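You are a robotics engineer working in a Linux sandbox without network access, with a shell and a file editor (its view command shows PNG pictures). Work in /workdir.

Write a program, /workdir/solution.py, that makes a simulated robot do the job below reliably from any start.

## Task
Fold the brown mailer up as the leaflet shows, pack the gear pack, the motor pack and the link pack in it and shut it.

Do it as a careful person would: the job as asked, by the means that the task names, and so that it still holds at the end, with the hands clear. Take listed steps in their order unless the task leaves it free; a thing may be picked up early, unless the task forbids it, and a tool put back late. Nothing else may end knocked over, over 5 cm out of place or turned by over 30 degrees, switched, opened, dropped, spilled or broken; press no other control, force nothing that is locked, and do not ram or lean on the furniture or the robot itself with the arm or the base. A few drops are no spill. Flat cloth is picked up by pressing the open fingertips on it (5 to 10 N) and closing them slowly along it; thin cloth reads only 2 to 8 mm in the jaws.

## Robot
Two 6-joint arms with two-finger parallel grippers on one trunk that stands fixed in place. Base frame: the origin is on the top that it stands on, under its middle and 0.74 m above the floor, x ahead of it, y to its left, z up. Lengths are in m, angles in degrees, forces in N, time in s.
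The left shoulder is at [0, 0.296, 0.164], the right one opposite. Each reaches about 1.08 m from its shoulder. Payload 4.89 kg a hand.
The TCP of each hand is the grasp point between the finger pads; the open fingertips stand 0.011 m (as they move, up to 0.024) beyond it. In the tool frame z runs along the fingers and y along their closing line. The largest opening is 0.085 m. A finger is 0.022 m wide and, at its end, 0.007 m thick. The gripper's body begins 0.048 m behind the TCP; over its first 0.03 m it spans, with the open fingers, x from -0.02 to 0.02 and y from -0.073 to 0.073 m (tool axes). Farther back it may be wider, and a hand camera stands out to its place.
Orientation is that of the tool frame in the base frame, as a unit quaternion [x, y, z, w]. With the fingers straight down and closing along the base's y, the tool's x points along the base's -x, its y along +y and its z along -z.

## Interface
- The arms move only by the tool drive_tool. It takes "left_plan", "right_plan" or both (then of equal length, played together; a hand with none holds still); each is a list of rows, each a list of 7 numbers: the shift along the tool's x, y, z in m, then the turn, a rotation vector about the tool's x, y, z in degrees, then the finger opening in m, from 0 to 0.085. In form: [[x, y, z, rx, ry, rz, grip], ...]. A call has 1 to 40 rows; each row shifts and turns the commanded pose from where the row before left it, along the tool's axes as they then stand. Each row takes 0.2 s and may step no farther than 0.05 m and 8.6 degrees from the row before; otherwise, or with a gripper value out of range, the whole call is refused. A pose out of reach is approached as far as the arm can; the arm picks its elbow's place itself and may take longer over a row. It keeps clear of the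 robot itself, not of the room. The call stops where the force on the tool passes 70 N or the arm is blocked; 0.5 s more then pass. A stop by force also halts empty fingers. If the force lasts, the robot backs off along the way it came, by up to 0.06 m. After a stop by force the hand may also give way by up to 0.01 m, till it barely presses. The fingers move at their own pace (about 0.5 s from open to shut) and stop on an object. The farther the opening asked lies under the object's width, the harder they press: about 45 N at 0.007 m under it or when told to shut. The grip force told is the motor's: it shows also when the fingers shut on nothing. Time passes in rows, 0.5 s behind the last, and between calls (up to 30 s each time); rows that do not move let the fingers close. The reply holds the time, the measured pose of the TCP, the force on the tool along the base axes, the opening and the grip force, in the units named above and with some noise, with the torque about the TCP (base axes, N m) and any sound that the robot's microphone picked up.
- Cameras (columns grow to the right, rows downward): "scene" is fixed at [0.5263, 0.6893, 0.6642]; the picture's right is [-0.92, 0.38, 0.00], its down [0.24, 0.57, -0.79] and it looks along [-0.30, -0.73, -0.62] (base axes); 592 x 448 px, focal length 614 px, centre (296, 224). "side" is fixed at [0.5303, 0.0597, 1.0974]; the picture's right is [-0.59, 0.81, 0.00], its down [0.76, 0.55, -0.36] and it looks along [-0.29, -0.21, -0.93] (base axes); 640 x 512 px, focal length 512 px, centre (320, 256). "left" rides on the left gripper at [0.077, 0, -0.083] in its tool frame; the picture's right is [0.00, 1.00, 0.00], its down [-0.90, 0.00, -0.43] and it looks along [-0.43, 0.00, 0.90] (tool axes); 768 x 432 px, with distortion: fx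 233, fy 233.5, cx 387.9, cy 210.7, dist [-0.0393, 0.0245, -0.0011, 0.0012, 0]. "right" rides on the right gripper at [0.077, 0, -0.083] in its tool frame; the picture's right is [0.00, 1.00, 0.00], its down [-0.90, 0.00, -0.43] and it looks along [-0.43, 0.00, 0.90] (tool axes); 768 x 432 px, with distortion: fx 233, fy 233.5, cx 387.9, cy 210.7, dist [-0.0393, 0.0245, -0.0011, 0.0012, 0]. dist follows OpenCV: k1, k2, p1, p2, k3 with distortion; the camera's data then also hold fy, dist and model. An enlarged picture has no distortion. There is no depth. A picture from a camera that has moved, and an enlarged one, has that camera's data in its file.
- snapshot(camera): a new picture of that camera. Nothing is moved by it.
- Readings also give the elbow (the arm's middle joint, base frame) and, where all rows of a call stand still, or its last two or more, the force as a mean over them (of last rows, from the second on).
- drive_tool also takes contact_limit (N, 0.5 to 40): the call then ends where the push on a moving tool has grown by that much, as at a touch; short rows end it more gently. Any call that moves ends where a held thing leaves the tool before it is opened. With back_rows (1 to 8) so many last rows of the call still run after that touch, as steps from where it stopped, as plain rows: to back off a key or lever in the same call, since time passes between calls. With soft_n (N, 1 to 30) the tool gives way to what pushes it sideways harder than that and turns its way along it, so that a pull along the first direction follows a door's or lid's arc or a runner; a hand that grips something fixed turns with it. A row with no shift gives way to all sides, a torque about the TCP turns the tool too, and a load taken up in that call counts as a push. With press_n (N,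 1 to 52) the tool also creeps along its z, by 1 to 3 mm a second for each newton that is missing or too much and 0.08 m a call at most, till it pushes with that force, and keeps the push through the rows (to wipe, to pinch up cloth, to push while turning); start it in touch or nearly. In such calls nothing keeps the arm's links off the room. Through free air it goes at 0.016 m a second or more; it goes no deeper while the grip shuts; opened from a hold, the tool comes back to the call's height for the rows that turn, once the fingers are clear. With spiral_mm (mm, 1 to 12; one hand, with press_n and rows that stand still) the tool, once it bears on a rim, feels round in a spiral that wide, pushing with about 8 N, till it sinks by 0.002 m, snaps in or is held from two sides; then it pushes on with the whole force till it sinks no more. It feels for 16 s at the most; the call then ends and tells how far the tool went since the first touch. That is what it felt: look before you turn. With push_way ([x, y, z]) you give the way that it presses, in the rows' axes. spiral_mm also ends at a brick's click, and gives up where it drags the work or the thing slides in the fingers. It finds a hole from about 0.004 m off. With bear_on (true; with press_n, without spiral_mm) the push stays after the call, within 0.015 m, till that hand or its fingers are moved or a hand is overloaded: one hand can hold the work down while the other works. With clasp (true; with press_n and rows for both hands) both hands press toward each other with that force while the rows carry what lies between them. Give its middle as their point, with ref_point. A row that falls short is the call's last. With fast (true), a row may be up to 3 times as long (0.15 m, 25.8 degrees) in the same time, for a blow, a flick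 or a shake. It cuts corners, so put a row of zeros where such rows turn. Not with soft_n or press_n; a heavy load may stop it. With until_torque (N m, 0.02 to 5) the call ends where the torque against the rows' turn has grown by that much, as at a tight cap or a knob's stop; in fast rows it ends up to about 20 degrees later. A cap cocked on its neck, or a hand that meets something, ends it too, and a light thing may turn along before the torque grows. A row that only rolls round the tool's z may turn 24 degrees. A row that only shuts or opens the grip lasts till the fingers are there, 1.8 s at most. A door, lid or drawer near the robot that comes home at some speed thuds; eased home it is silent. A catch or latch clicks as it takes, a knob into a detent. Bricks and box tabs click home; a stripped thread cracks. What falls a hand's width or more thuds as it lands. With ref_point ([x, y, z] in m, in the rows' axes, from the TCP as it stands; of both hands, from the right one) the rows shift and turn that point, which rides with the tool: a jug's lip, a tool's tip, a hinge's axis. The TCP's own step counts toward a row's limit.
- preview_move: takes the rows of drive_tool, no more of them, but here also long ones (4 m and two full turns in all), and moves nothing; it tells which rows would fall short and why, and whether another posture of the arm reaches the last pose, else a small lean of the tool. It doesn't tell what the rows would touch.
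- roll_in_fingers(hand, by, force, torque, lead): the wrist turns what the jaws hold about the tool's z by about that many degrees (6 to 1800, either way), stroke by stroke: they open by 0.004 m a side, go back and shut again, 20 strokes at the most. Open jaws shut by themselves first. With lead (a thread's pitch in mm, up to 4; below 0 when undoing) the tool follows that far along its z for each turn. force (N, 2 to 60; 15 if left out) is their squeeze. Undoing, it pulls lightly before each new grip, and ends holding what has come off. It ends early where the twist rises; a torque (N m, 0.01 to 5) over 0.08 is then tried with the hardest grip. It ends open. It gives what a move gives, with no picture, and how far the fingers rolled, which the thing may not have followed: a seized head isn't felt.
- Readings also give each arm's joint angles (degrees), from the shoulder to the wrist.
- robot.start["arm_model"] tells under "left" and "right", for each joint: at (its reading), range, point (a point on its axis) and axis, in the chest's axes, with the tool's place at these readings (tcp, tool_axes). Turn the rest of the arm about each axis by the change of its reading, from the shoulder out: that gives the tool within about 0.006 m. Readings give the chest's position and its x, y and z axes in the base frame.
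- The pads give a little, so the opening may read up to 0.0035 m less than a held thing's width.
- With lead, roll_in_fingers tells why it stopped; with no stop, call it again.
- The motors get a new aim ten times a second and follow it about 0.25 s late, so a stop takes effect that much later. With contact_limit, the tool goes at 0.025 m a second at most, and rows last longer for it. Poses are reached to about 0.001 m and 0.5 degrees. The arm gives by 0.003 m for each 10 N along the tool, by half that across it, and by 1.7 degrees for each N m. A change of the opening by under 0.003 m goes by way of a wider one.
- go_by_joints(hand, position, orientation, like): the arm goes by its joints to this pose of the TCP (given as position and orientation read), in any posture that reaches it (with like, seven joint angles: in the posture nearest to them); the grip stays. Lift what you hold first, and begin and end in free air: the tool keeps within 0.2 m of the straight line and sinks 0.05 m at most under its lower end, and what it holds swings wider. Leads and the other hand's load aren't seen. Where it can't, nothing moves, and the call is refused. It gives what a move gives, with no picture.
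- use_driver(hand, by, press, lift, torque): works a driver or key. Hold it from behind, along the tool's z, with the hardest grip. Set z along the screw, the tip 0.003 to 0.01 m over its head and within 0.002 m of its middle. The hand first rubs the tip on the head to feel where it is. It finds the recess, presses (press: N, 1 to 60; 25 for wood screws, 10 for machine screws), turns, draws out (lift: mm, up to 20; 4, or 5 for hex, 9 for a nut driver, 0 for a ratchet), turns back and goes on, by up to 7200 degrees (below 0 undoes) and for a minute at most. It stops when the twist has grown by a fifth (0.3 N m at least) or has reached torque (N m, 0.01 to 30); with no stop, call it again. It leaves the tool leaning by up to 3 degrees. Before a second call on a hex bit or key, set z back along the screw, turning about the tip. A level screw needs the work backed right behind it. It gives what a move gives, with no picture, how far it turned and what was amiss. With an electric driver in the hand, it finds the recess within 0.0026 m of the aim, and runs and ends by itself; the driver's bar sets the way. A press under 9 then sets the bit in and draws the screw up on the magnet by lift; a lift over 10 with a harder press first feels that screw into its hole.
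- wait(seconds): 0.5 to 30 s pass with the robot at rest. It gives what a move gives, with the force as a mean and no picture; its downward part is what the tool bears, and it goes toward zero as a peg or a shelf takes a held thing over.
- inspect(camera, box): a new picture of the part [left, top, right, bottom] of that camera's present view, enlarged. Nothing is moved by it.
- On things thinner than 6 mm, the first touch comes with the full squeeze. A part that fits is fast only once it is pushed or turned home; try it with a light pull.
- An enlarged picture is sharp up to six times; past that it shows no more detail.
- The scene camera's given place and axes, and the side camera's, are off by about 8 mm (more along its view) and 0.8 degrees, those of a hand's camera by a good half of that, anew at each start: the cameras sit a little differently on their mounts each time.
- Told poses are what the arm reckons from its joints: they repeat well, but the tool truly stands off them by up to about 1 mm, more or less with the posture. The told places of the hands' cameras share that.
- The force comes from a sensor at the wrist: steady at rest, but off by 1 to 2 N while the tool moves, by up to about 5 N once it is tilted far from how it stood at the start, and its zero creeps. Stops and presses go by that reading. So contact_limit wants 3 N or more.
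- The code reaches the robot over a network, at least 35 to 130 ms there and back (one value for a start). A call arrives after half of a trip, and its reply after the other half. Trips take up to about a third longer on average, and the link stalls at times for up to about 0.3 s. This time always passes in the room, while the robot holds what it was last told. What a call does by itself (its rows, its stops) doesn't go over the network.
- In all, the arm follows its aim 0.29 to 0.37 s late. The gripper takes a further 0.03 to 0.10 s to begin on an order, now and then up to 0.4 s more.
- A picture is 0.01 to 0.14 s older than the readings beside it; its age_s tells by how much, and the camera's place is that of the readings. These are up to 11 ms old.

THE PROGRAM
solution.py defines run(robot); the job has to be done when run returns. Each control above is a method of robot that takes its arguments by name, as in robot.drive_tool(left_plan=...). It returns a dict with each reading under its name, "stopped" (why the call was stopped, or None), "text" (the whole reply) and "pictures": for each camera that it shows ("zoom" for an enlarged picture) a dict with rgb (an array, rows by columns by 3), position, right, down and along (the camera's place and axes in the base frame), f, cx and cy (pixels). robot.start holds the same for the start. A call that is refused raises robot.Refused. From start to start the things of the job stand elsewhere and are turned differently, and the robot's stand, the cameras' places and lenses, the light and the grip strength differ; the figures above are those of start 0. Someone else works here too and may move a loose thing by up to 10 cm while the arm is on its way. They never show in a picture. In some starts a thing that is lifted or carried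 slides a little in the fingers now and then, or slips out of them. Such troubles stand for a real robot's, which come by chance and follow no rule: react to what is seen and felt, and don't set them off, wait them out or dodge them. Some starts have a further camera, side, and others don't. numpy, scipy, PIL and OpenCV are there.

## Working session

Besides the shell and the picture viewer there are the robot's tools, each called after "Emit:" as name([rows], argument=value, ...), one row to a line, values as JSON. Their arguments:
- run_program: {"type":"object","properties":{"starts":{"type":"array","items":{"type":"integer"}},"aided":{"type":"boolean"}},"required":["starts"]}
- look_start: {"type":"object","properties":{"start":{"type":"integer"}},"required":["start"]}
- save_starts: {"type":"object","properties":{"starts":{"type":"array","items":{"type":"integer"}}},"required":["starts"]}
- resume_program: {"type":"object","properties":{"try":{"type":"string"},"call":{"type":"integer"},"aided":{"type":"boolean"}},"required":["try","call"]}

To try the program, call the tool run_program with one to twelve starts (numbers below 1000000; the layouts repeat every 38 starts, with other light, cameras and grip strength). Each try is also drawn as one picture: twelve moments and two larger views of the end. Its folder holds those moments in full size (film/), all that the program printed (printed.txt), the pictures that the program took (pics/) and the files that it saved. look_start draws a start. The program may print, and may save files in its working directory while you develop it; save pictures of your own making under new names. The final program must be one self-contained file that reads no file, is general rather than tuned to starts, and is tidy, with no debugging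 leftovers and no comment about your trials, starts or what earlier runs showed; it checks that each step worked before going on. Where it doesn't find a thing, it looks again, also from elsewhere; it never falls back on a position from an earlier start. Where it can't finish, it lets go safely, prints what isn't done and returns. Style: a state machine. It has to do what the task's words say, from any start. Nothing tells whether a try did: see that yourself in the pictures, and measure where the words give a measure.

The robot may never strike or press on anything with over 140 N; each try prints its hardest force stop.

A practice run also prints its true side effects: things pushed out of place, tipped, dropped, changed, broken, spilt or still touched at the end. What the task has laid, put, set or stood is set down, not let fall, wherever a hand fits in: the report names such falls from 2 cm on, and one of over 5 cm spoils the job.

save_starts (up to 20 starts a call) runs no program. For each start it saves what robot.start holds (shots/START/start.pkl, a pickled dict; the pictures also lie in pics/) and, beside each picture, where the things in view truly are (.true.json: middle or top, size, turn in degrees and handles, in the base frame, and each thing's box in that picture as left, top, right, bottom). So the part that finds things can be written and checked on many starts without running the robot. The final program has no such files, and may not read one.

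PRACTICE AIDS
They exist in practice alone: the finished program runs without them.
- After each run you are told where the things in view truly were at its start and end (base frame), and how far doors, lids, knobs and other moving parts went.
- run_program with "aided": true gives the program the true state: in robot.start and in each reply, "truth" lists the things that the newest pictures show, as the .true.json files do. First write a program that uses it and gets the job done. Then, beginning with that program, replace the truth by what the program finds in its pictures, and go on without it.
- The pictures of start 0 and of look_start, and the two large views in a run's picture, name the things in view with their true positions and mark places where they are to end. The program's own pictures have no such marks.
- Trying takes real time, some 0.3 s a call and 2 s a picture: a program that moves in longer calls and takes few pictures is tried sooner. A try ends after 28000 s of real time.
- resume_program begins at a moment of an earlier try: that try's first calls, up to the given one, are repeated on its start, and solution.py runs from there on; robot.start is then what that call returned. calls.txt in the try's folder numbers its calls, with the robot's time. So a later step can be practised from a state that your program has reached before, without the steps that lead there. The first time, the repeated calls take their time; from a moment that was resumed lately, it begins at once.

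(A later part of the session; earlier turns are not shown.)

```bash
cd /workdir && cat dev/parts/a_head.py dev/parts/b_rig.py dev/parts/c_model.py
```

```text
"""Fold a roll-end mailer, put three packs in it and shut it.

The job is a state machine (class Job). One hand holds the card down while the other
bends each crease so far past square that it springs back to where it belongs.

Lengths are in mm and angles in degrees, except in the calls to the robot. The mailer's
frame has its origin under the middle of its floor, x along the hinge of the lid, y toward
the lid and z up. A `side` is the sign of x in that frame and an `end` the sign of y.
"""
import re
from collections import defaultdict, namedtuple
from contextlib import suppress
from enum import Enum
from functools import partial
from itertools import chain, product

import cv2
import numpy as np
from scipy.ndimage import map_coordinates
from scipy.spatial.transform import Rotation

HANDS = ('left', 'right')
FLANK = {'left': 1, 'right': -1}
SIGNS = (1, -1)
X, Y, Z = np.eye(3)

Pose = namedtuple('Pose', 'p R grip')


class Trouble(Exception):
    """A step did not go as it should."""


# ---------------------------------------------------------------- geometry

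def sin(angle):
    return np.sin(np.radians(angle))


def cos(angle):
    return np.cos(np.radians(angle))


def bearing(x, y):
    return np.degrees(np.arctan2(y, x))


def wrap(angle, period=360):
    return (angle + period / 2) % period - period / 2


def vec(*parts):
    return np.array(parts, float)


def unit(v):
    return np.asarray(v, float) / np.linalg.norm(v)


def rot(axis, angle):
    return Rotation.from_rotvec(unit(axis) * angle, degrees=True).as_matrix()


def turn_between(R0, R1):
    """The rotation vector from R0 to R1, in the axes of R0."""
    return Rotation.from_matrix(R0.T @ R1).as_rotvec(degrees=True)


def blend(a, b, share):
    part = Rotation.from_rotvec(turn_between(a.R, b.R) * share, degrees=True).as_matrix()
    return Pose(a.p + (b.p - a.p) * share, a.R @ part, a.grip + (b.grip - a.grip) * share)


def distance(a, b):
    """How unlike two poses are."""
    return np.linalg.norm(b.p - a.p) + np.linalg.norm(turn_between(a.R, b.R)) + 3 * abs(b.grip - a.grip)


def shifted(pose, by):
    return pose._replace(p=pose.p + by)


def other(hand):
    return HANDS[hand == 'left']


def finger_reach(grip):
    """How far the fingertips stand beyond the TCP at this opening."""
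    return np.interp(grip, (0, 15, 30, 50, 70, 85), (23.9, 24.2, 23.4, 20.6, 16.0, 10.7))


def regrip(pose, grip):
    """The pose with another opening and the fingertips as far out as before."""
    return Pose(pose.p + pose.R[:, 2] * (finger_reach(pose.grip) - finger_reach(grip)), pose.R, grip)


class Frame:
    """A place and heading on the table, in which poses of the fingertips are given."""

    def __init__(self, x, y, yaw):
        self.origin, self.yaw, self.R = vec(x, y, 0), yaw, rot(Z, yaw)

    def to_base(self, points):
        return np.asarray(points, float) @ self.R.T + self.origin

    def to_local(self, points):
        return (points - self.origin) @ self.R

    def near(self, frame, gap, turn):
        return np.linalg.norm(frame.origin - self.origin) < gap and abs(wrap(frame.yaw - self.yaw)) < turn

    def pose(self, tip, camera, grip=0, lean=(0, 0), edge=None, jaw=None):
        """The pose that puts the fingertips at `tip`.

        The wrist leans from upright toward `lean` by that vector's length, and the hand's
        camera stands out toward `camera`. The point meant is the middle between the tips,
        or their rim toward `edge`, or the inside of the one finger that lies toward `jaw`.
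        """
        tilt = np.hypot(*lean)
        along = -(rot((-lean[1], lean[0], 0), tilt) @ Z if tilt else Z)
        across = unit(np.cross(along, camera))
        R = self.R @ np.column_stack([np.cross(across, along), across, along])
        return Pose(self.to_base(tip) - R @ self._on_tip(R, grip, edge, jaw), R, grip)

    def tip(self, pose, edge=None, jaw=None):
        """Where the fingertips of a pose are, in this frame."""
        return self.to_local(pose.p + pose.R @ self._on_tip(pose.R, pose.grip, edge, jaw))

    def swung(self, pose, pivot, angle, axis=X):
        """The pose turned about a line in this frame."""
        R, pivot = rot(self.R @ axis, angle), self.to_base(pivot)
        return Pose(pivot + R @ (pose.p - pivot), R @ pose.R, pose.grip)

    def _on_tip(self, R, grip, edge, jaw):
        point = Z * finger_reach(grip)
        if edge is not None:
            point += np.clip(4 * R.T @ self.R @ unit(edge), -1, 1) * (11, 7, 0)
        if jaw is not None:
            point[1] = np.sign(R[:, 1] @ self.R @ jaw) * grip / 2
        return point


ROOM = Frame(0, 0, 0)


def rest_pose(hand):
    """Where a hand waits, out of the other's way."""
    return ROOM.pose((540, FLANK[hand] * 450, 320), -X, 85)


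# ---------------------------------------------------------------- arms

def segment_gap(a, b):
    """The clearance between two capsules, each given as (end, end, radius)."""
    u, v, w = a[1] - a[0], b[1] - b[0], a[0] - b[0]
    uu, uv, vv, uw, vw = u @ u, u @ v, v @ v, u @ w, v @ w
    s = min(max((uv * vw - vv * uw) / (uu * vv - uv * uv + 1e-6), 0), 1)
    t = min(max((uv * s + vw) / vv, 0), 1)
    s = min(max((uv * t - uw) / uu, 0), 1)
    return np.linalg.norm(w + s * u - t * v) - a[2] - b[2]


class Arm:
    """The kinematics of one arm, from the model that the robot gives."""

    JOINTS = [0, 1, 3, 4, 5, 6]
    WRIST = 240
    ROOM = 27
    ELBOW_RANGE = 42, 160
    # Behind the robot are a wall and what leans on it: the elbow keeps off the one, the rest ahead of a slope.
    ELBOW_ROOM = 195
    BACK = unit((1, 0, 0.78))
    MAST = ((vec(0, 0, 0), vec(0, 0, 800), 25), (vec(-50, 0, 85), vec(50, 0, 85), 30),
            (vec(0, 0, 0), vec(0, 0, 20), 50))

    def __init__(self, model, chest):
        self.at = np.array(model['at'])[self.JOINTS]
        self.limits = np.array(model['range'])[self.JOINTS]
        self.limits[2] = np.clip(self.limits[2], *self.ELBOW_RANGE)
        self.points = (np.array(model['point'])[self.JOINTS] + chest) * 1000
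        self.axes = np.array([unit(model['axis'][j]) for j in self.JOINTS])
        self.tcp = (np.array(model['tcp']) + chest) * 1000
        self.tool = Rotation.from_matrix(np.array(model['tool_axes']).T).as_matrix()

    def forward(self, joints):
        """The tool's place and axes, and a point on and the axis of each joint."""
        R, t, points, axes = np.eye(3), np.zeros(3), [], []
        turns = Rotation.from_rotvec(self.axes * (joints - self.at)[:, None], degrees=True)
        for point, axis, turn in zip(self.points, self.axes, turns.as_matrix()):
            points.append(R @ point + t)
            axes.append(R @ axis)
            t, R = t + R @ (point - turn @ point), R @ turn
        return R @ self.tcp + t, R @ self.tool, np.array(points), np.array(axes)

    def inverse(self, pose, joints=None):
        """The joints for a pose, with the elbow up and the wrist over the hand; or None."""
        wrist = pose.p - self.WRIST * pose.R[:, 2]
        if joints is None:
            swing = bearing(*(wrist - self.points[0])[:2]) - bearing(*(self.tcp - self.points[0])[:2])
            heading = wrap(self.at[0] + swing * self.axes[0, 2] - 10)
            joints = vec(heading, 0, 120, 120, 90, heading)
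            twist = self.forward(joints)[1].T @ pose.R
            roll = bearing(twist[0, 0] + twist[1, 1], twist[1, 0] - twist[0, 1])
            joints[5] += roll * np.sign(self.axes[5] @ self.tool[:, 2])
        for _ in range(30):
            p, R, points, axes = self.forward(joints)
            p = p - self.WRIST * R[:, 2]
            miss = np.r_[(wrist - p) / 1000, Rotation.from_matrix(pose.R @ R.T).as_rotvec()]
            if np.abs(miss).max() < 3e-4:
                return np.r_[joints[:5], wrap(joints[5])]
            J = np.vstack([np.cross(axes, p - points).T / 1000, axes.T])
            step = np.degrees(J.T @ np.linalg.solve(J @ J.T + 1e-5 * np.eye(6), miss))
            joints = joints + step * min(1, 20 / np.abs(step).max())
        return None

    def links(self, joints, grip=85):
        """Capsules round the foot, shoulder, upper arm, elbow, forearm, wrist, camera and fingers."""
        p, R, at, _ = self.forward(joints)
        out, along = unit(at[1] - at[0]), R[:, 2]
        elbow = at[2] + out * ((at[1] - at[2]) @ out)
        wrist = at[5] + along * ((at[4] - at[5]) @ along)
        return [(at[0] * (1, 1, 0), at[0], 74), (at[0], at[1] + 15 * out, 60), (at[1], elbow, 50),
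                (elbow + 15 * out, at[2], 60), (at[2], at[3], 42),
                (at[3] - 25 * unit(at[4] - at[3]), at[4], 42),
                (at[4] - 25 * unit(wrist - at[4]), wrist, 42),
                (wrist - 25 * along, p - 110 * along, 42),
                (p + R @ (80, 0, -96), p + R @ (40, 0, -120), 20),
                *[(p + R @ (0, finger * (30 + 0.3 * grip), -50), p + R @ (0, finger * (2 + grip / 2), 5), 29)
                  for finger in SIGNS]]

    def room(self, joints, grip=85):
        """How far a posture is from trouble: the least clearance, in mm or degrees."""
        if joints is None:
            return -100.0
        links = self.links(joints, grip)
        gaps = [segment_gap(a, b) for a, b in product(links[4:], self.MAST)]
        gaps += [segment_gap(a, b) for a, b in product(links[5:], links[:3])]
        gaps += [segment_gap(a, links[4]) for a in links[7:]]
        gaps += [min(a[2], b[2]) - radius for a, b, radius in links[4:7]]
        gaps += [min(a @ self.BACK, b @ self.BACK) + 60 - radius for a, b, radius in links[4:]]
        gaps += [min(links[3][0][0], links[3][1][0]) + self.ELBOW_ROOM + self.ROOM]
        return min(*gaps, 20 + 2 * np.min(np.c_[joints - self.limits[:, 0], self.limits[:, 1] - joints]))

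    def crossing(self, a, b, joints):
        """Poses between two others: on a straight line, or round the arm's foot where that is in the way."""
        first, last = self.inverse(a, joints), self.inverse(b)
        if first is None or last is None:
            raise Trouble('a pose is out of reach')
        count = int(max(np.linalg.norm(b.p - a.p) / 70, np.abs(last - first).max() / 15,
                        np.linalg.norm(turn_between(a.R, b.R)) / 15)) + 1
        shares = np.arange(1, count) / count
        postures = [first + (last - first) * share for share in shares]
        room_at = partial(self.room, grip=b.grip)
        enough = min(self.ROOM + 8, room_at(first) - 1, room_at(last) - 1)

        def bent(share, joints, bulge):
            (p, R, _, _), line = self.forward(joints), a.p + (b.p - a.p) * share
            if bulge is None:
                return Pose(line, R, 0)
            p += bulge * sin(180 * share) ** 0.6 * unit((p - self.points[0]) * (1, 1, 0))
            return Pose(vec(*p[:2], max(p[2], line[2])), R, 0)

        tried = []
        for bulge in (None, 0, 40, 90):
            way = [bent(share, joints, bulge) for share, joints in zip(shares, postures)]
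            room = min(map(room_at, map(self.inverse, way, postures)), default=enough)
            if room >= enough:
                return way
            tried.append((room, way))
        return max(tried, key=lambda entry: entry[0])[1]


class Rig:
    """Both arms: turns lists of poses into rows and keeps the newest readings."""

    ROW_TIME = 0.2

    def __init__(self, robot):
        self.robot, self.reading = robot, robot.start
        chest = np.array(robot.start['chest position'])
        self.arms = {hand: Arm(robot.start['arm_model'][hand], chest) for hand in HANDS}
        self.aim = {hand: self.pose(hand) for hand in HANDS}
        self.loaded, self.bearing = set(), {}
        self.clicks = 0

    def pose(self, hand):
        return Pose(np.array(self.reading[hand + '_position']) * 1000,
                    Rotation.from_quat(self.reading[hand + '_orientation']).as_matrix(),
                    float(np.clip(self.reading[hand + '_width'] * 1000, 0, 85)))

    def force(self, hand):
        return np.array(self.reading[hand + '_ft_force'])

    def joints(self, hand):
        return np.array(self.reading[hand + '_joint angles'])[Arm.JOINTS]

    def room(self, hand, *poses):
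        arm = self.arms[hand]
        return min(arm.room(arm.inverse(pose), pose.grip) for pose in poses)

    def move(self, hand, *poses, **options):
        """Take one hand through the poses; see `drive`."""
        return self.drive({hand: poses}, **options)

    def drive(self, ways, speed=100, turn=40, flow=False, rest=0, **options):
        """Take the hands through their poses; True where a contact limit ended the move.

        With `flow` the poses are samples of one curve, else each is a corner.
        """
        steps = {hand: self._steps(self.aim[hand], poses, speed, turn, flow, options.get('fast'))
                 for hand, poses in ways.items()}
        count = max(map(len, steps.values())) + rest
        steps = {hand: way + way[-1:] * (count - len(way)) for hand, way in steps.items()}
        done = restarts = 0
        while done < count:
            stop = self._send({hand: way[done:done + 40] for hand, way in steps.items()}, options)
            if not stop:
                done += 40
            elif 'as much as was asked' in stop:
                return True
            elif restarts < 4 and self._can_go_on(stop):
                row = re.search(r'row (\d+)', stop)
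                ahead = done + (int(row.group(1)) - 1 if row else 0)
                joins = {hand: self._steps(self.aim[hand], [way[ahead]], speed, turn, False, False)
                         for hand, way in steps.items()}
                longest = max(map(len, joins.values()))
                steps = {hand: way + way[-1:] * (longest - len(way)) + steps[hand][ahead + 1:]
                         for hand, way in joins.items()}
                done, count, restarts = 0, count - ahead - 1 + longest, restarts + 1
            else:
                raise Trouble(stop)
        for hand in ways:
            self._settle(hand)
        return False

    def _can_go_on(self, stop):
        """Whether a stop is harmless to the move. A holding hand that was jolted is first set down again."""
        for hand, (pose, force) in list(self.bearing.items()):
            if f'({hand} hand)' in stop:
                self.take_stock(hand)
                self.move(hand, shifted(pose, 5 * Z), rest=1)
                self.press(hand, force)
                return True
        return 'left the tool' in stop and not self.loaded

    def _settle(self, hand):
        """Make up for what a hand has fallen short by."""
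        goal = self.aim[hand]
        for _ in range(3):
            if not self._astray(hand):
                return
            self.take_stock(hand)
            if self._send({hand: self._steps(self.aim[hand], [goal], 60, 30, False, False)[:40]}, {}):
                break
        self.take_stock(hand)
        raise Trouble(f'the {hand} hand fell short of its aim')

    def _astray(self, hand):
        """Whether a hand is farther from its aim than the load on it explains."""
        pose, aim, load = self.pose(hand), self.aim[hand], np.linalg.norm(self.force(hand))
        return (np.linalg.norm(pose.p - aim.p) > 2.8 + 0.6 * load
                or np.linalg.norm(turn_between(pose.R, aim.R)) > 1.5 + 0.15 * load)

    def take_stock(self, hand):
        """Reckon the next move from where the hand is, not from where it was sent."""
        self.aim[hand] = self.pose(hand)._replace(grip=self.aim[hand].grip)

    def overhead(self, hand, pose, height):
        """The pose lifted to a height: straight up or, where the arm has no room, at a slant or less far."""
        out = unit((pose.p - self.arms[hand].points[1]) * (1, 1, 0))
        lifted = [shifted(pose, share * max(height - pose.p[2], 0) * (Z + slope * out))
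                  for share in (1, 0.75, 0.5, 0.25) for slope in (0, 0.25, 0.5, -0.5)]
        enough = min(Arm.ROOM, self.room(hand, pose) - 1)
        return next((top for top in lifted if self.room(hand, top, blend(pose, top, 0.5)) >= enough), lifted[0])

    def travel(self, goals, over):
        """Go through free air: up to the height `over`, across, and down to the goals."""
        ways = {}
        for hand, goal in goals.items():
            a, b = self.overhead(hand, self.aim[hand], over), self.overhead(hand, goal, over)
            way = self.arms[hand].crossing(a, b, self.joints(hand))
            ways[hand] = [a, *[pose._replace(grip=goal.grip) for pose in way], b, goal]
        if self.loaded & set(goals):
            self.drive(ways, speed=180)
        else:
            self.drive(ways, speed=360, turn=110, fast=True)

    def make_way(self, hand):
        """Send the other hand to its resting place."""
        rest = rest_pose(other(hand))
        if np.linalg.norm(self.aim[other(hand)].p - rest.p) > 30:
            self.travel({other(hand): rest}, 200)

    def press(self, hand, force, stroke=0):
        """Push down with this force, along a stroke or on the spot, and keep pushing afterwards."""
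        self.move(hand, shifted(self.aim[hand], stroke), speed=40, rest=4, press_n=force, bear_on=True,
                  push_way=[float(-part) for part in self.aim[hand].R[2]])
        self.bearing[hand] = self.aim[hand], force

    def _steps(self, start, poses, speed, turn, flow, pause):
        """One pose for each row of a move."""
        corners = [start, *poses]
        rows = [max(np.linalg.norm(b.p - a.p) / speed, np.linalg.norm(turn_between(a.R, b.R)) / turn,
                    abs(b.grip - a.grip) / 500, 1e-6) / self.ROW_TIME for a, b in zip(corners, corners[1:])]
        steps = []
        if flow:
            marks = np.r_[0, np.cumsum(rows)]
            for mark in np.linspace(0, marks[-1], int(np.ceil(marks[-1])) + 1)[1:]:
                k = min(np.searchsorted(marks, mark) - 1, len(rows) - 1)
                steps.append(blend(corners[k], corners[k + 1], (mark - marks[k]) / rows[k]))
        else:
            heading = np.zeros(3)
            for a, b, length in zip(corners, corners[1:], rows):
                if length < 1e-3:
                    continue
                count, way = int(np.ceil(length)), b.p - a.p
                if pause:
                    # Fast rows cut corners, so the hand waits there: the longer, the sharper the corner.
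                    straight = np.linalg.norm(heading) * np.linalg.norm(way)
                    steps += [a for corner in (22, 60) if heading @ way < cos(corner) * straight]
                steps += [blend(a, b, k / count) for k in range(1, count + 1)]
                heading = way
        grip, final = start.grip, poses[-1].grip
        for k, step in enumerate(steps):
            # The gripper opens wider on its way whenever it is told a change of under 3 mm.
            wanted = final if abs(step.grip - final) < 3.2 else step.grip
            grip = wanted if abs(wanted - grip) >= 3.2 else grip
            steps[k] = step._replace(grip=grip)
        return steps or [start]

    def _send(self, steps, options):
        plans, aims = {}, dict(self.aim)
        for hand, way in steps.items():
            plans[hand + '_plan'] = [
                [float(x) for x in (*a.R.T @ (b.p - a.p) / 1000, *turn_between(a.R, b.R), b.grip / 1000)]
                for a, b in zip([self.aim[hand], *way], way)]
            aims[hand] = way[-1]
            self.bearing.pop(hand, None)
        try:
            self.reading = self.robot.drive_tool(**plans, **options)
        except self.robot.Refused as refusal:
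            raise Trouble(f'a move was refused: {refusal}') from refusal
        self.aim = aims
        self.clicks += 'click' in self.reading['text']
        if self.reading['stopped'] or 'press_n' in options:
            for hand in steps:
                self.take_stock(hand)
        return self.reading['stopped']


# ---------------------------------------------------------------- the things

HALF_LENGTH, HALF_WIDTH, DEPTH, CARD = 108.3, 66.5, 73.0, 3.0
LID_LENGTH = 129.0
STRIP, LATCHED = ('outer', 'ridge', 'inner'), 90
PACKS = {'gear': vec(90, 55, 16), 'link': vec(70, 48, 16), 'motor': vec(80, 44, 17)}

Panel = namedtuple('Panel', 'parent hinge axis outline')
Bend = namedtuple('Bend', 'crease expected least', defaults=[-180])


def blank():
    """The panels of the flat blank, each after the one that it hangs on."""
    def mirrored(half):
        return half + [(-x, y) for x, y in reversed(half)]

    def strip(side, half):
        return [(side * x, y) for y, x in mirrored([(y, x) for x, y in half])]

    panels = {'floor': (None, (0, 0), X, mirrored([(108.3, -66.5), (108.3, 66.5)]))}
    for end in SIGNS:
        panels['wall', end] = 'floor', (0, end * 66.5), end * X, mirrored([(105, end * 66.5), (105, end * 139.5)])
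    panels['lid'] = ('wall', 1), (0, 139.5), X, mirrored([(97, 139.5), (97, 268.5)])
    panels['tuck'] = 'lid', (0, 268.5), X, mirrored([(92, 268.5), (92, 318), (87, 330), (75, 335)])
    for side in SIGNS:
        axis = -side * Y
        for end in SIGNS:
            panels['ear', side, end] = ('wall', end), (side * 105, 0), axis, [
                (side * x, end * y) for x, y in ((105, 69.5), (167, 69.5), (167, 122), (142, 135), (105, 138))]
        panels['outer', side] = 'floor', (side * 108.3, 0), axis, strip(side, [(108.3, 67.5), (181.3, 67.5)])
        panels['ridge', side] = ('outer', side), (side * 181.3, 0), axis, strip(side, [(181.3, 63.4), (188, 63.4)])
        panels['inner', side] = ('ridge', side), (side * 188, 0), axis, strip(
            side, [(188, 63.2), (259, 60.5), (259, 47), (261.5, 46), (261.5, 24.5), (259, 23.5)])
        panels['wing', side] = 'lid', (side * 97, 0), axis, [
            (side * x, y) for x, y in ((97, 141.5), (110, 144), (123, 151), (140, 166.6), (160.5, 196),
                                       (160.5, 239.5), (97, 262))]
    return {name: Panel(parent, vec(*hinge, CARD / 2), axis, np.c_[outline, np.full(len(outline), CARD / 2)])
            for name, (parent, hinge, axis, outline) in panels.items()}


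PANELS = blank()


def unfold(angles):
    """The turn and shift that take each panel from the flat blank to its place at these angles."""
    places = {None: (np.eye(3), np.zeros(3))}
    turns = Rotation.from_rotvec([panel.axis * angles.get(name, 0) for name, panel in PANELS.items()], degrees=True)
    for (name, panel), turn in zip(PANELS.items(), turns.as_matrix()):
        R, t = places[panel.parent]
        places[name] = R @ turn, t + R @ (panel.hinge - turn @ panel.hinge)
    return [places[name] for name in PANELS]


def mailer_shape(angles):
    """The corners of each panel in the mailer's frame."""
    return [panel.outline @ R.T + t for panel, (R, t) in zip(PANELS.values(), unfold(angles))]


def block(size):
    """The corners of a block that stands over the origin."""
    return np.array(list(product((-0.5, 0.5), (-0.5, 0.5), (0, 1)))) * size


def rim_points(spacing=5):
    """Points along the rims of the flat blank: their panel's number, their place and the rim's way."""
    rims = [(number, a + (b - a) * share, unit(b - a))
            for number, panel in enumerate(PANELS.values())
            for a, b in zip(panel.outline, np.roll(panel.outline, 1, axis=0))
            for share in np.linspace(0, 1, int(np.linalg.norm(b - a) / spacing) + 2)[1:-1]]
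    return tuple(map(np.array, zip(*rims)))
```

```bash
cd /workdir && cat dev/parts/d_fold.py
```

```text
# ---------------------------------------------------------------- folding

class Folder:
    """The strokes that fold the mailer."""

    SETTING_ROWS = 22
    PIVOT, SPAN = vec(0, 57, 0), block((630, 120, 0))

    # For each angle of an ear: the hand's lean outward and backward, the bearing of its camera, and
    # its tip's height and distance from the crease. A push high up would tip the ear's wall.
    EAR_STROKES = {
        1: ((10, 52, 10, -90, 17, 50), (50, 44, 6, -90, 16, 48), (90, 40, 3, -90, 15, 43),
            (125, 36, -3, -90, 14, 45), (152, 28, -16, -80, 12, 50)),
        -1: ((-45, -11, -11, -115, 22, 50), (0, -3, -15, -90, 17, 50), (45, 10, -11, -45, 16, 50),
             (90, 15, 0, 0, 16, 50), (125, 13, 11, 24, 14, 50), (152, 8, 20, 36, 11, 50))}

    def __init__(self, rig, eyes):
        self.rig, self.eyes = rig, eyes

    @property
    def box(self):
        return self.eyes.box

    def hand(self, side):
        """The hand that is nearer to this side of the mailer."""
        return HANDS[int(side * self.box.R[1, 0] < 0)]

    def hold_down(self, hand, pose, force=30, over=150):
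        self.rig.travel({hand: shifted(pose, 30 * Z)}, over)
        self.rig.move(hand, shifted(pose, 2 * Z))
        self.rig.press(hand, force)
        if self.rig.force(hand)[2] < force / 2 or abs(self.rig.pose(hand).p[2] - pose.p[2]) > 6:
            raise Trouble('the holding hand does not bear on the card')

    def let_go(self, hand, height=150):
        self.rig.take_stock(hand)
        aim = self.rig.aim[hand]
        self.rig.move(hand, self.rig.overhead(hand, aim, max(height, aim.p[2] + 10)), speed=200)

    def rub_up(self, hand, rim, inward, camera, bite):
        """Find the rim of a flat panel with the side of a fingertip, rub it up and let it go.

        The hand aims `bite` deeper than the rim, so that the arm's give keeps the fingertip pressed on it.
        The panel is left with enough of a crease for the fingertip to get under it.
        """
        rig, box = self.rig, self.box

        def at(point):
            return box.pose(point, camera, edge=inward)

        # The table's level is felt through the card, for the rim may lie at or beyond the table's edge.
        rig.move(hand, at(rim + 10 * inward + 25 * Z), at(rim + 26 * inward + 8 * Z))
        rig.move(hand, at(rim + 26 * inward), speed=8, contact_limit=4)
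        level = np.clip(box.tip(rig.pose(hand))[2] - CARD, -1.5, 1.5)
        rig.move(hand, at(rim + 20 * inward + 12 * Z), at(rim - 7 * inward + 12 * Z), at(rim - 7 * inward + level * Z),
                 speed=50)
        for _ in range(4):
            rig.move(hand, at(rim + 5 * inward + level * Z), speed=8, contact_limit=7)
            touch = vec(*box.tip(rig.pose(hand), edge=inward)[:2], level + 0.2)
            rig.move(hand, at(touch + 2 * inward), speed=10)
            firm = (box.tip(rig.pose(hand), edge=inward) - touch) @ inward < 0.9 and self.push(hand, inward) > 2.5
            if firm and (rim - touch) @ inward < 4:
                break
            level += 0.6 if firm else 0.2
        else:
            return False, rim
        arc = [touch + (bite + np.interp(a, (0, 6, 30), (-1, 0, 0.4))) * inward
               + DEPTH * ((1 - cos(a)) * inward + sin(a) * Z) for a in np.linspace(0, 52, 14)]
        rig.move(hand, at(arc[0]), speed=10)
        rig.move(hand, *map(at, arc[1:]), speed=50, flow=True, rest=5)
        held = self.push(hand, inward) > 2.5
        rig.move(hand, at(arc[-1] - 45 * inward), at(rim - 20 * inward + 25 * Z))
        return held, touch

    def pry(self, hand, rim, inward, camera):
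        """Where the rim slipped off early: slide one finger under it and bend the panel farther."""
        def at(ahead, height, flip=1):
            return self.box.pose(rim + ahead * inward + height * Z, flip * camera, 45, -42 * inward[:2], jaw=-inward)

        if self.rig.room(hand, at(-25, 45)) < min(Arm.ROOM, self.rig.room(hand, at(-25, 45, -1))):
            camera = -camera
        if self.rig.room(hand, at(-25, 45)) < 0:
            raise Trouble('the rim slipped off the fingertip')
        self.rig.travel({hand: at(-18, 30)}, 70)
        self.rig.move(hand, at(-12, 6))
        if self.rig.move(hand, at(12, 6), speed=20, contact_limit=9):
            self.rig.move(hand, at(-18, 30))
            raise Trouble('the finger did not get under the rim')
        self.rig.move(hand, at(21, 20), at(28, 35), at(37, 45), speed=60, flow=True, rest=6)
        self.rig.move(hand, at(-25, 45))

    def push(self, hand, way):
        """How hard a hand pushes along a direction of the mailer's frame."""
        return -self.rig.force(hand) @ self.box.R @ way

    def scoop(self, hinge, inward, camera, radius):
        """Poses that bring a leaning fingertip under a raised rim and on to the panel's face."""
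        def at(angle, tilt, depth, back=0):
            rim = hinge - (radius * cos(angle) + 1.5 * sin(angle) + back) * inward + radius * sin(angle) * Z
            return self.box.pose(rim + depth * (sin(tilt) * inward - cos(tilt) * Z), camera, 0,
                                 -tilt * inward[:2], edge=inward)

        return [at(20, 24, 14, 18), at(20, 24, 14), at(35, 35, 17), at(50, 40, 19)]

    def wall_point(self, end, x, angle, radius=58):
        """A point on the outside of the front or back wall when that is folded so far."""
        return vec(x, end * (HALF_WIDTH + radius * cos(angle) + 1.5 * sin(angle)),
                   1.5 + radius * sin(angle) - 1.5 * cos(angle))

    def crease_wall(self, hand, at):
        """Push a wall nearly flat on the floor, give the crease time to set and let it come back."""
        self.rig.move(hand, *map(at, np.linspace(70, 169, 16)), speed=60, flow=True, rest=self.SETTING_ROWS)
        self.rig.move(hand, *map(at, np.linspace(169, 72, 12)), speed=80, flow=True)

    def back_hold(self, side, x):
        """The hold on the flat blank astride the back wall's crease, while the other hand works at `x`."""
        return self.box.pose((x + side * 105, 66, 3), side * X, 85, (side * 6, 0), edge=side * X)

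    def front_place(self):
        """The side whose hand raises the front wall, and where along the wall, so that both arms have room."""
        def room(place):
            side, x = place
            hold = self.back_hold(-side, x)
            work = [self.box.pose((x, y, z), Y) for y, z in ((-146, 0), (-10, 15), (-10, 130))]
            return min(45, self.rig.room(self.hand(-side), hold, shifted(hold, 135 * Z)),
                       self.rig.room(self.hand(side), *work))

        return max(((side, side * x) for x in (45, 75, 27) for side in SIGNS), key=room)

    def raise_front(self):
        side, x = self.front_place()
        rig, box, hand = self.rig, self.box, self.hand(side)
        self.hold_down(other(hand), self.back_hold(-side, x), 40)
        self.eyes.confirm(hand)
        hinge = vec(x, -HALF_WIDTH, 0)
        scoop, rim = self.scoop(hinge, Y, Y, DEPTH), hinge - DEPTH * Y
        rig.travel({hand: box.pose(rim + (0, -25, 40), Y)}, 120)
        raised = self.eyes.angles['wall', -1] > 18
        if not raised:
            raised, rim = self.rub_up(hand, rim, Y, Y, 4.6)
        if not raised:
            self.pry(hand, rim, Y, side * X)
            rig.travel({hand: scoop[0]}, 70)
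        rig.move(hand, *scoop, speed=60)
        self.crease_wall(hand, lambda angle: box.pose(self.wall_point(-1, x, angle, 55), Y, 0,
                                                      (0, np.interp(angle, (70, 150), (-38, -4))), edge=Y))
        self.let_go(hand)
        self.let_go(other(hand))

    def pinch(self, hand, what):
        self.rig.move(hand, regrip(self.rig.aim[hand], 0), rest=2)
        if not 0.8 < self.rig.pose(hand).grip < 6:
            raise Trouble(f'the fingers did not close on {what}')

    def place(self):
        """Where the mailer is folded: lid outward, over the table's edge."""
        ahead = min(325, self.eyes.edge - 55)
        # Nearer to the robot, the right arm runs out of room first.
        return Frame(ahead, (325 - ahead) / 2, -90)

    def route(self, box, goal):
        """The frames by which the mailer gets to a place: out from the mast first, and then round."""
        start, end = box.to_base(self.PIVOT), goal.to_base(self.PIVOT)
        turn = (goal.yaw - box.yaw + 60) % 360 - 60
        course = [(start + (end - start) * share, box.yaw) for share in np.linspace(0, 1, 8)]
        course += [(end, box.yaw + turn * share) for share in np.linspace(0, 1, 31)[1:]]
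        return [Frame(*(centre - rot(Z, yaw) @ self.PIVOT)[:2], yaw) for centre, yaw in course]

    def sweep(self):
        """Solids over the parts of the table that the mailer and the hands will need."""
        box, place = self.eyes.box, self.place()
        solids = [frame.to_base(panel) for frame in self.route(box, place) for panel in mailer_shape({('wall', -1): 90})]
        return [*solids, *map(box.to_base, mailer_shape({})), place.to_base(self.SPAN)]

    def slide(self):
        """Take the mailer by its front wall and slide it along its route. The right hand keeps hold."""
        def at(box, grip=0):
            return box.pose((78 - 28 * (self.eyes.angles['ear', 1, -1] > 30), -HALF_WIDTH, 48), X, grip, (8, 0))

        route = self.route(self.box, self.place())
        self.rig.make_way('right')
        self.rig.travel({'right': shifted(at(self.box, 36), 45 * Z)}, 130)
        self.rig.move('right', at(self.box, 36))
        self.pinch('right', 'the front wall')
        try:
            self.rig.move('right', *map(at, route), speed=120, flow=True)
        finally:
            self.eyes.box = min(route, key=lambda box: distance(at(box), self.rig.pose('right')))

    def out_of_place(self):
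        return not self.box.near(self.place(), 20, 8) or self.eyes.edge - self.box.origin[0] < 49

    def release(self, hand, grip=30, height=150):
        self.rig.take_stock(hand)
        self.rig.move(hand, self.rig.aim[hand]._replace(grip=grip))
        self.let_go(hand, height)

    def hold_front(self, side):
        """Hold the floor down just behind the front wall, clear of the back wall's sweep."""
        self.hold_down(self.hand(side), self.box.pose((side * 48, -39, 3), -Y, 60), 35)

    def behind(self, side, y, z, tilt, x=35, swing=0):
        """The pose of a hand that lies nearly level behind the back wall, under the lid."""
        return self.box.pose((side * x, y, z), (side * cos(swing), -sin(swing), 0), 0,
                             tilt * vec(side * sin(swing), cos(swing)), edge=-Y)

    def on_back(self, side, angle, x=35):
        return self.behind(side, *self.wall_point(1, 0, angle)[1:], np.interp(angle, (70, 150), (78, 42)), x)

    def raise_back(self):
        """Slide the lid over the table's edge, come up under it and push the back wall over."""
        rig, under = self.rig, partial(self.behind, 1)
        self.slide()
        self.eyes.watch(hands=['left'])
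        self.hold_front(-1)
        self.release('right')
        rig.travel({'right': under(305, 40, 66, 118, 55)}, 130)
        rig.move('right', under(305, -80, 66, 118, 55), under(280, -80, 66, 62, 55), speed=200)
        rig.move('right', under(268, 0, 72, 60, 55), under(250, 60, 82, 58, 50), under(222, 102, 88, 52, 35),
                 under(200, 88, 88, 45, 15), under(160, 60, 86, 38, 5), under(122, 42, 80), self.on_back(1, 70),
                 flow=True)
        self.crease_wall('right', partial(self.on_back, 1))
        rig.move('right', under(200, 55, 78, 60), under(230, 60, 78, 250), speed=200)
        rig.move('right', self.box.pose((280, 150, 90), X, 0, (0, 35)), self.box.pose((250, 0, 110), X - Y),
                 speed=300, turn=100, fast=True, flow=True)
        self.let_go('left')

    def hold_floor(self, side):
        """Hold the floor down between the walls, out of the way of work on the other side."""
        self.hold_down(self.hand(side), self.box.pose((side * 66, 0, 3), side * X, 30, (side * 5, 0), edge=side * X))

    def ear_pose(self, side, end, angle):
        angles, *columns = np.transpose(self.EAR_STROKES[end])
        out, back, camera, height, radius = (np.interp(angle, angles, column) for column in columns)
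        ear = vec(side * cos(angle), -end * sin(angle), 0)
        pose = self.box.pose(vec(side * 105, end * HALF_WIDTH, height) + radius * ear,
                             (side * cos(camera), sin(camera), 0), 0, (side * out, back))
        face = self.box.R @ (side * sin(angle), end * cos(angle), 0)
        return shifted(pose, face * (1.5 + np.abs(face @ pose.R) @ (11, 7, 0)))

    def fold_ear(self, side, end, goal=152):
        rig, box, hand = self.rig, self.box, self.hand(side)
        start = -30 if end > 0 else -62
        stroke = [self.ear_pose(side, end, angle) for angle in np.linspace(start, goal, 24)]
        if end > 0:
            entry = [shifted(stroke[0], box.R @ (side * x, 38, z)) for x, z in ((50, 10), (0, 0))]
        else:
            entry = [shifted(stroke[0], z * Z) for z in (55, 0)]
        rig.travel({hand: entry[0]}, 110)
        rig.move(hand, entry[1], speed=150)
        rig.move(hand, *stroke, speed=70, flow=True, rest=self.SETTING_ROWS)
        rig.move(hand, *stroke[:10:-1], shifted(stroke[11], box.R @ (side * 15, -15 * (end > 0), 70)), flow=True)

    @staticmethod
    def strip_point(side, outer, fold, reach):
        """A point on the inner wall, `reach` from its crease, at these angles of the strip."""
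        run = [(DEPTH, outer), (6.7, outer + fold / 4), (reach, outer + fold), (1.5, outer + fold - 90)]
        return vec(side * (HALF_LENGTH + sum(length * cos(a) for length, a in run)), 0,
                   1.5 + sum(length * sin(a) for length, a in run))

    def crease_flap(self, hand, edge, inward, pin):
        """Bend the last panel of a strip up a little. The one before it is pinned, or the strip would buckle."""
        rig, box = self.rig, self.box
        rig.travel({hand: box.pose(edge - 15 * inward + 40 * Z, -inward)}, 110)
        self.hold_down(other(hand), box.pose(pin, inward, 60, 11 * inward[:2], edge=inward), 35, 110)
        held, rim = self.rub_up(hand, edge, inward, -inward, 3)
        if not held:
            self.pry(hand, rim, inward, FLANK[hand] * np.cross(inward, Z))
            rig.travel({hand: box.pose(edge - 25 * inward + 25 * Z, -inward)}, 70)
        self.let_go(other(hand), 110)

    def raise_side(self, side):
        """Bring the outer wall upright by a push low on the inner one, and let it come half way back."""
        rig, box, hand, inward = self.rig, self.box, self.hand(side), -side * X

        def at(outer, fold, reach, tilt):
            return box.pose(self.strip_point(side, outer, fold, reach), -inward, 0, (side * tilt, 0), edge=inward)

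        rig.move(hand, *self.scoop(vec(side * 186, 0, 0), inward, -inward, 73), at(0, 72, 50, 40), at(0, 74, 37, 38),
                 speed=60)
        rig.move(hand, *[at(a, 72, 37, 38 - a / 3.5) for a in np.linspace(8, 86, 9)], speed=70, flow=True, rest=10)
        rig.move(hand, at(75, 62, 37, 14), at(58, 46, 37, 18), at(40, 28, 37, 22), at(30, 20, 37, 24), flow=True)

    def roll_strokes(self, side):
        """One finger wipes the inner wall over while the other backs the outer; they go down; they close.

        An inner wall that already hangs over is no lever, so then the outer one is lifted from below.
        """
        box, inward = self.box, -side * X

        def pushing(outer, fold, reach, tilt, grip=52):
            point = self.strip_point(side, outer, fold, reach) + 7 * vec(side * cos(tilt), 0, -sin(tilt))
            point += (0, 22, 7 * sin(max(outer + fold + tilt - 180, 0)))
            return box.pose(point, -Y, grip, (side * tilt, 0), jaw=inward)

        def backing(outer, radius, tilt, grip=52):
            skin = 2 + (self.eyes.angles['outer', -side] == LATCHED)
            out, up = radius * cos(outer) + skin * sin(outer), radius * sin(outer) - skin * cos(outer)
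            return box.pose((side * (HALF_LENGTH + out), 22, up), -Y, grip, (side * tilt, 0), jaw=-inward)

        if self.eyes.angles['ridge', side] + self.eyes.angles['inner', side] < 62:
            lift = [pushing(32, 22, 42, 36), pushing(45, 34, 41, 40), pushing(58, 52, 41, 42), pushing(68, 72, 41, 42)]
        else:
            lift = [backing(16, 112, 40), backing(30, 62, 42), backing(45, 54, 42), backing(60, 52, 42)]
        return (lift + [backing(74, 52, 40), backing(82, 52, 32), backing(90, 52, 24)],
                [backing(90, 44, 14, 48), backing(90, 33, 0, 40), backing(90, 24, 0, 34), backing(90, 16, 0, 28)],
                [backing(90, 16, 0, grip) for grip in (23, 18, 13)])

    def roll_side(self, side):
        rig, box, hand = self.rig, self.box, self.hand(side)
        wipe, descent, squeeze = self.roll_strokes(side)
        rig.travel({hand: box.pose((side * 240, 22, 66), side * X, 0, (side * 24, 0))}, 170)
        rig.move(hand, wipe[0], turn=110, fast=True)
        rig.move(hand, *wipe[1:], speed=70, flow=True)
        rig.move(hand, *descent, speed=40)
        rig.move(hand, *squeeze, box.pose((side * 105, 22, 16), -Y, 3), rest=2)
        if rig.pose(hand).grip > 18:
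            raise Trouble('the inner wall does not come down')
        rig.move(hand, box.pose((side * 104, 22, 16), -Y, 14), rest=1)
        rig.move(hand, box.pose((side * 104, 22, 35), -Y, 14, (0, -18)),
                 box.pose((side * 104, 22, 38), -Y, 14, (0, -35)), flow=True)

    def unroll_side(self, side):
        """Back out of a wall that has not latched. Lifted straight up, the fingers would take the mailer along."""
        hand, way = self.hand(side), list(chain(*self.roll_strokes(side)))
        nearest = np.argmin([distance(pose, self.rig.pose(hand)) for pose in way])
        self.rig.move(hand, *way[nearest::-1], speed=40, flow=True)

    def seat_side(self, side):
        """Keep the rolled wall between the fingers and press its tabs home with the edge of the palm."""
        rig, hand = self.rig, self.hand(side)
        rig.move(hand, rig.aim[hand]._replace(grip=3), rest=2)
        rig.take_stock(hand)
        astride = shifted(rig.aim[hand], self.box.R @ (0.8 * side, 0, 0))
        for grip in (9, 8, 9.5, 7):
            rig.move(hand, astride._replace(grip=grip), shifted(astride, -9 * Z)._replace(grip=grip), speed=30)
            for force, squeeze in ((25, 0), (50, 0), (50, 1.5), (50, 5)):
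                rig.aim[hand] = rig.aim[hand]._replace(grip=grip - squeeze)
                rig.press(hand, force)
                if rig.clicks and force > 25:
                    return
            rig.move(hand, astride._replace(grip=13), astride, speed=30)
        raise Trouble('the tabs did not click home')

    def hold_ears(self, side):
        """Press on the two ears of a side and draw them together: that sets front and back upright."""
        rig, hand = self.rig, self.hand(side)

        def at(y, height, grip):
            return self.box.pose((side * 107, y, height), side * X, grip)

        rig.travel({hand: at(5, 100, 85)}, 150)
        rig.move(hand, at(5, 80, 85))
        rig.move(hand, *[at(5 - 0.7 * k, 71 - 0.7 * k, 85 - 4 * k) for k in range(7)], speed=15)
        rig.press(hand, 18)

    def hold_ridge(self, side):
        self.hold_down(self.hand(side), self.box.pose((side * 105, 0, 76), side * X, 60), 16)

    def leave_side(self, side):
        hand = self.hand(side)
        self.rig.take_stock(hand)
        aim = self.rig.aim[hand]
        self.rig.move(hand, shifted(aim, 6 * Z)._replace(grip=15), shifted(aim, 12 * Z)._replace(grip=26), speed=20)
        self.let_go(hand, 170)
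```

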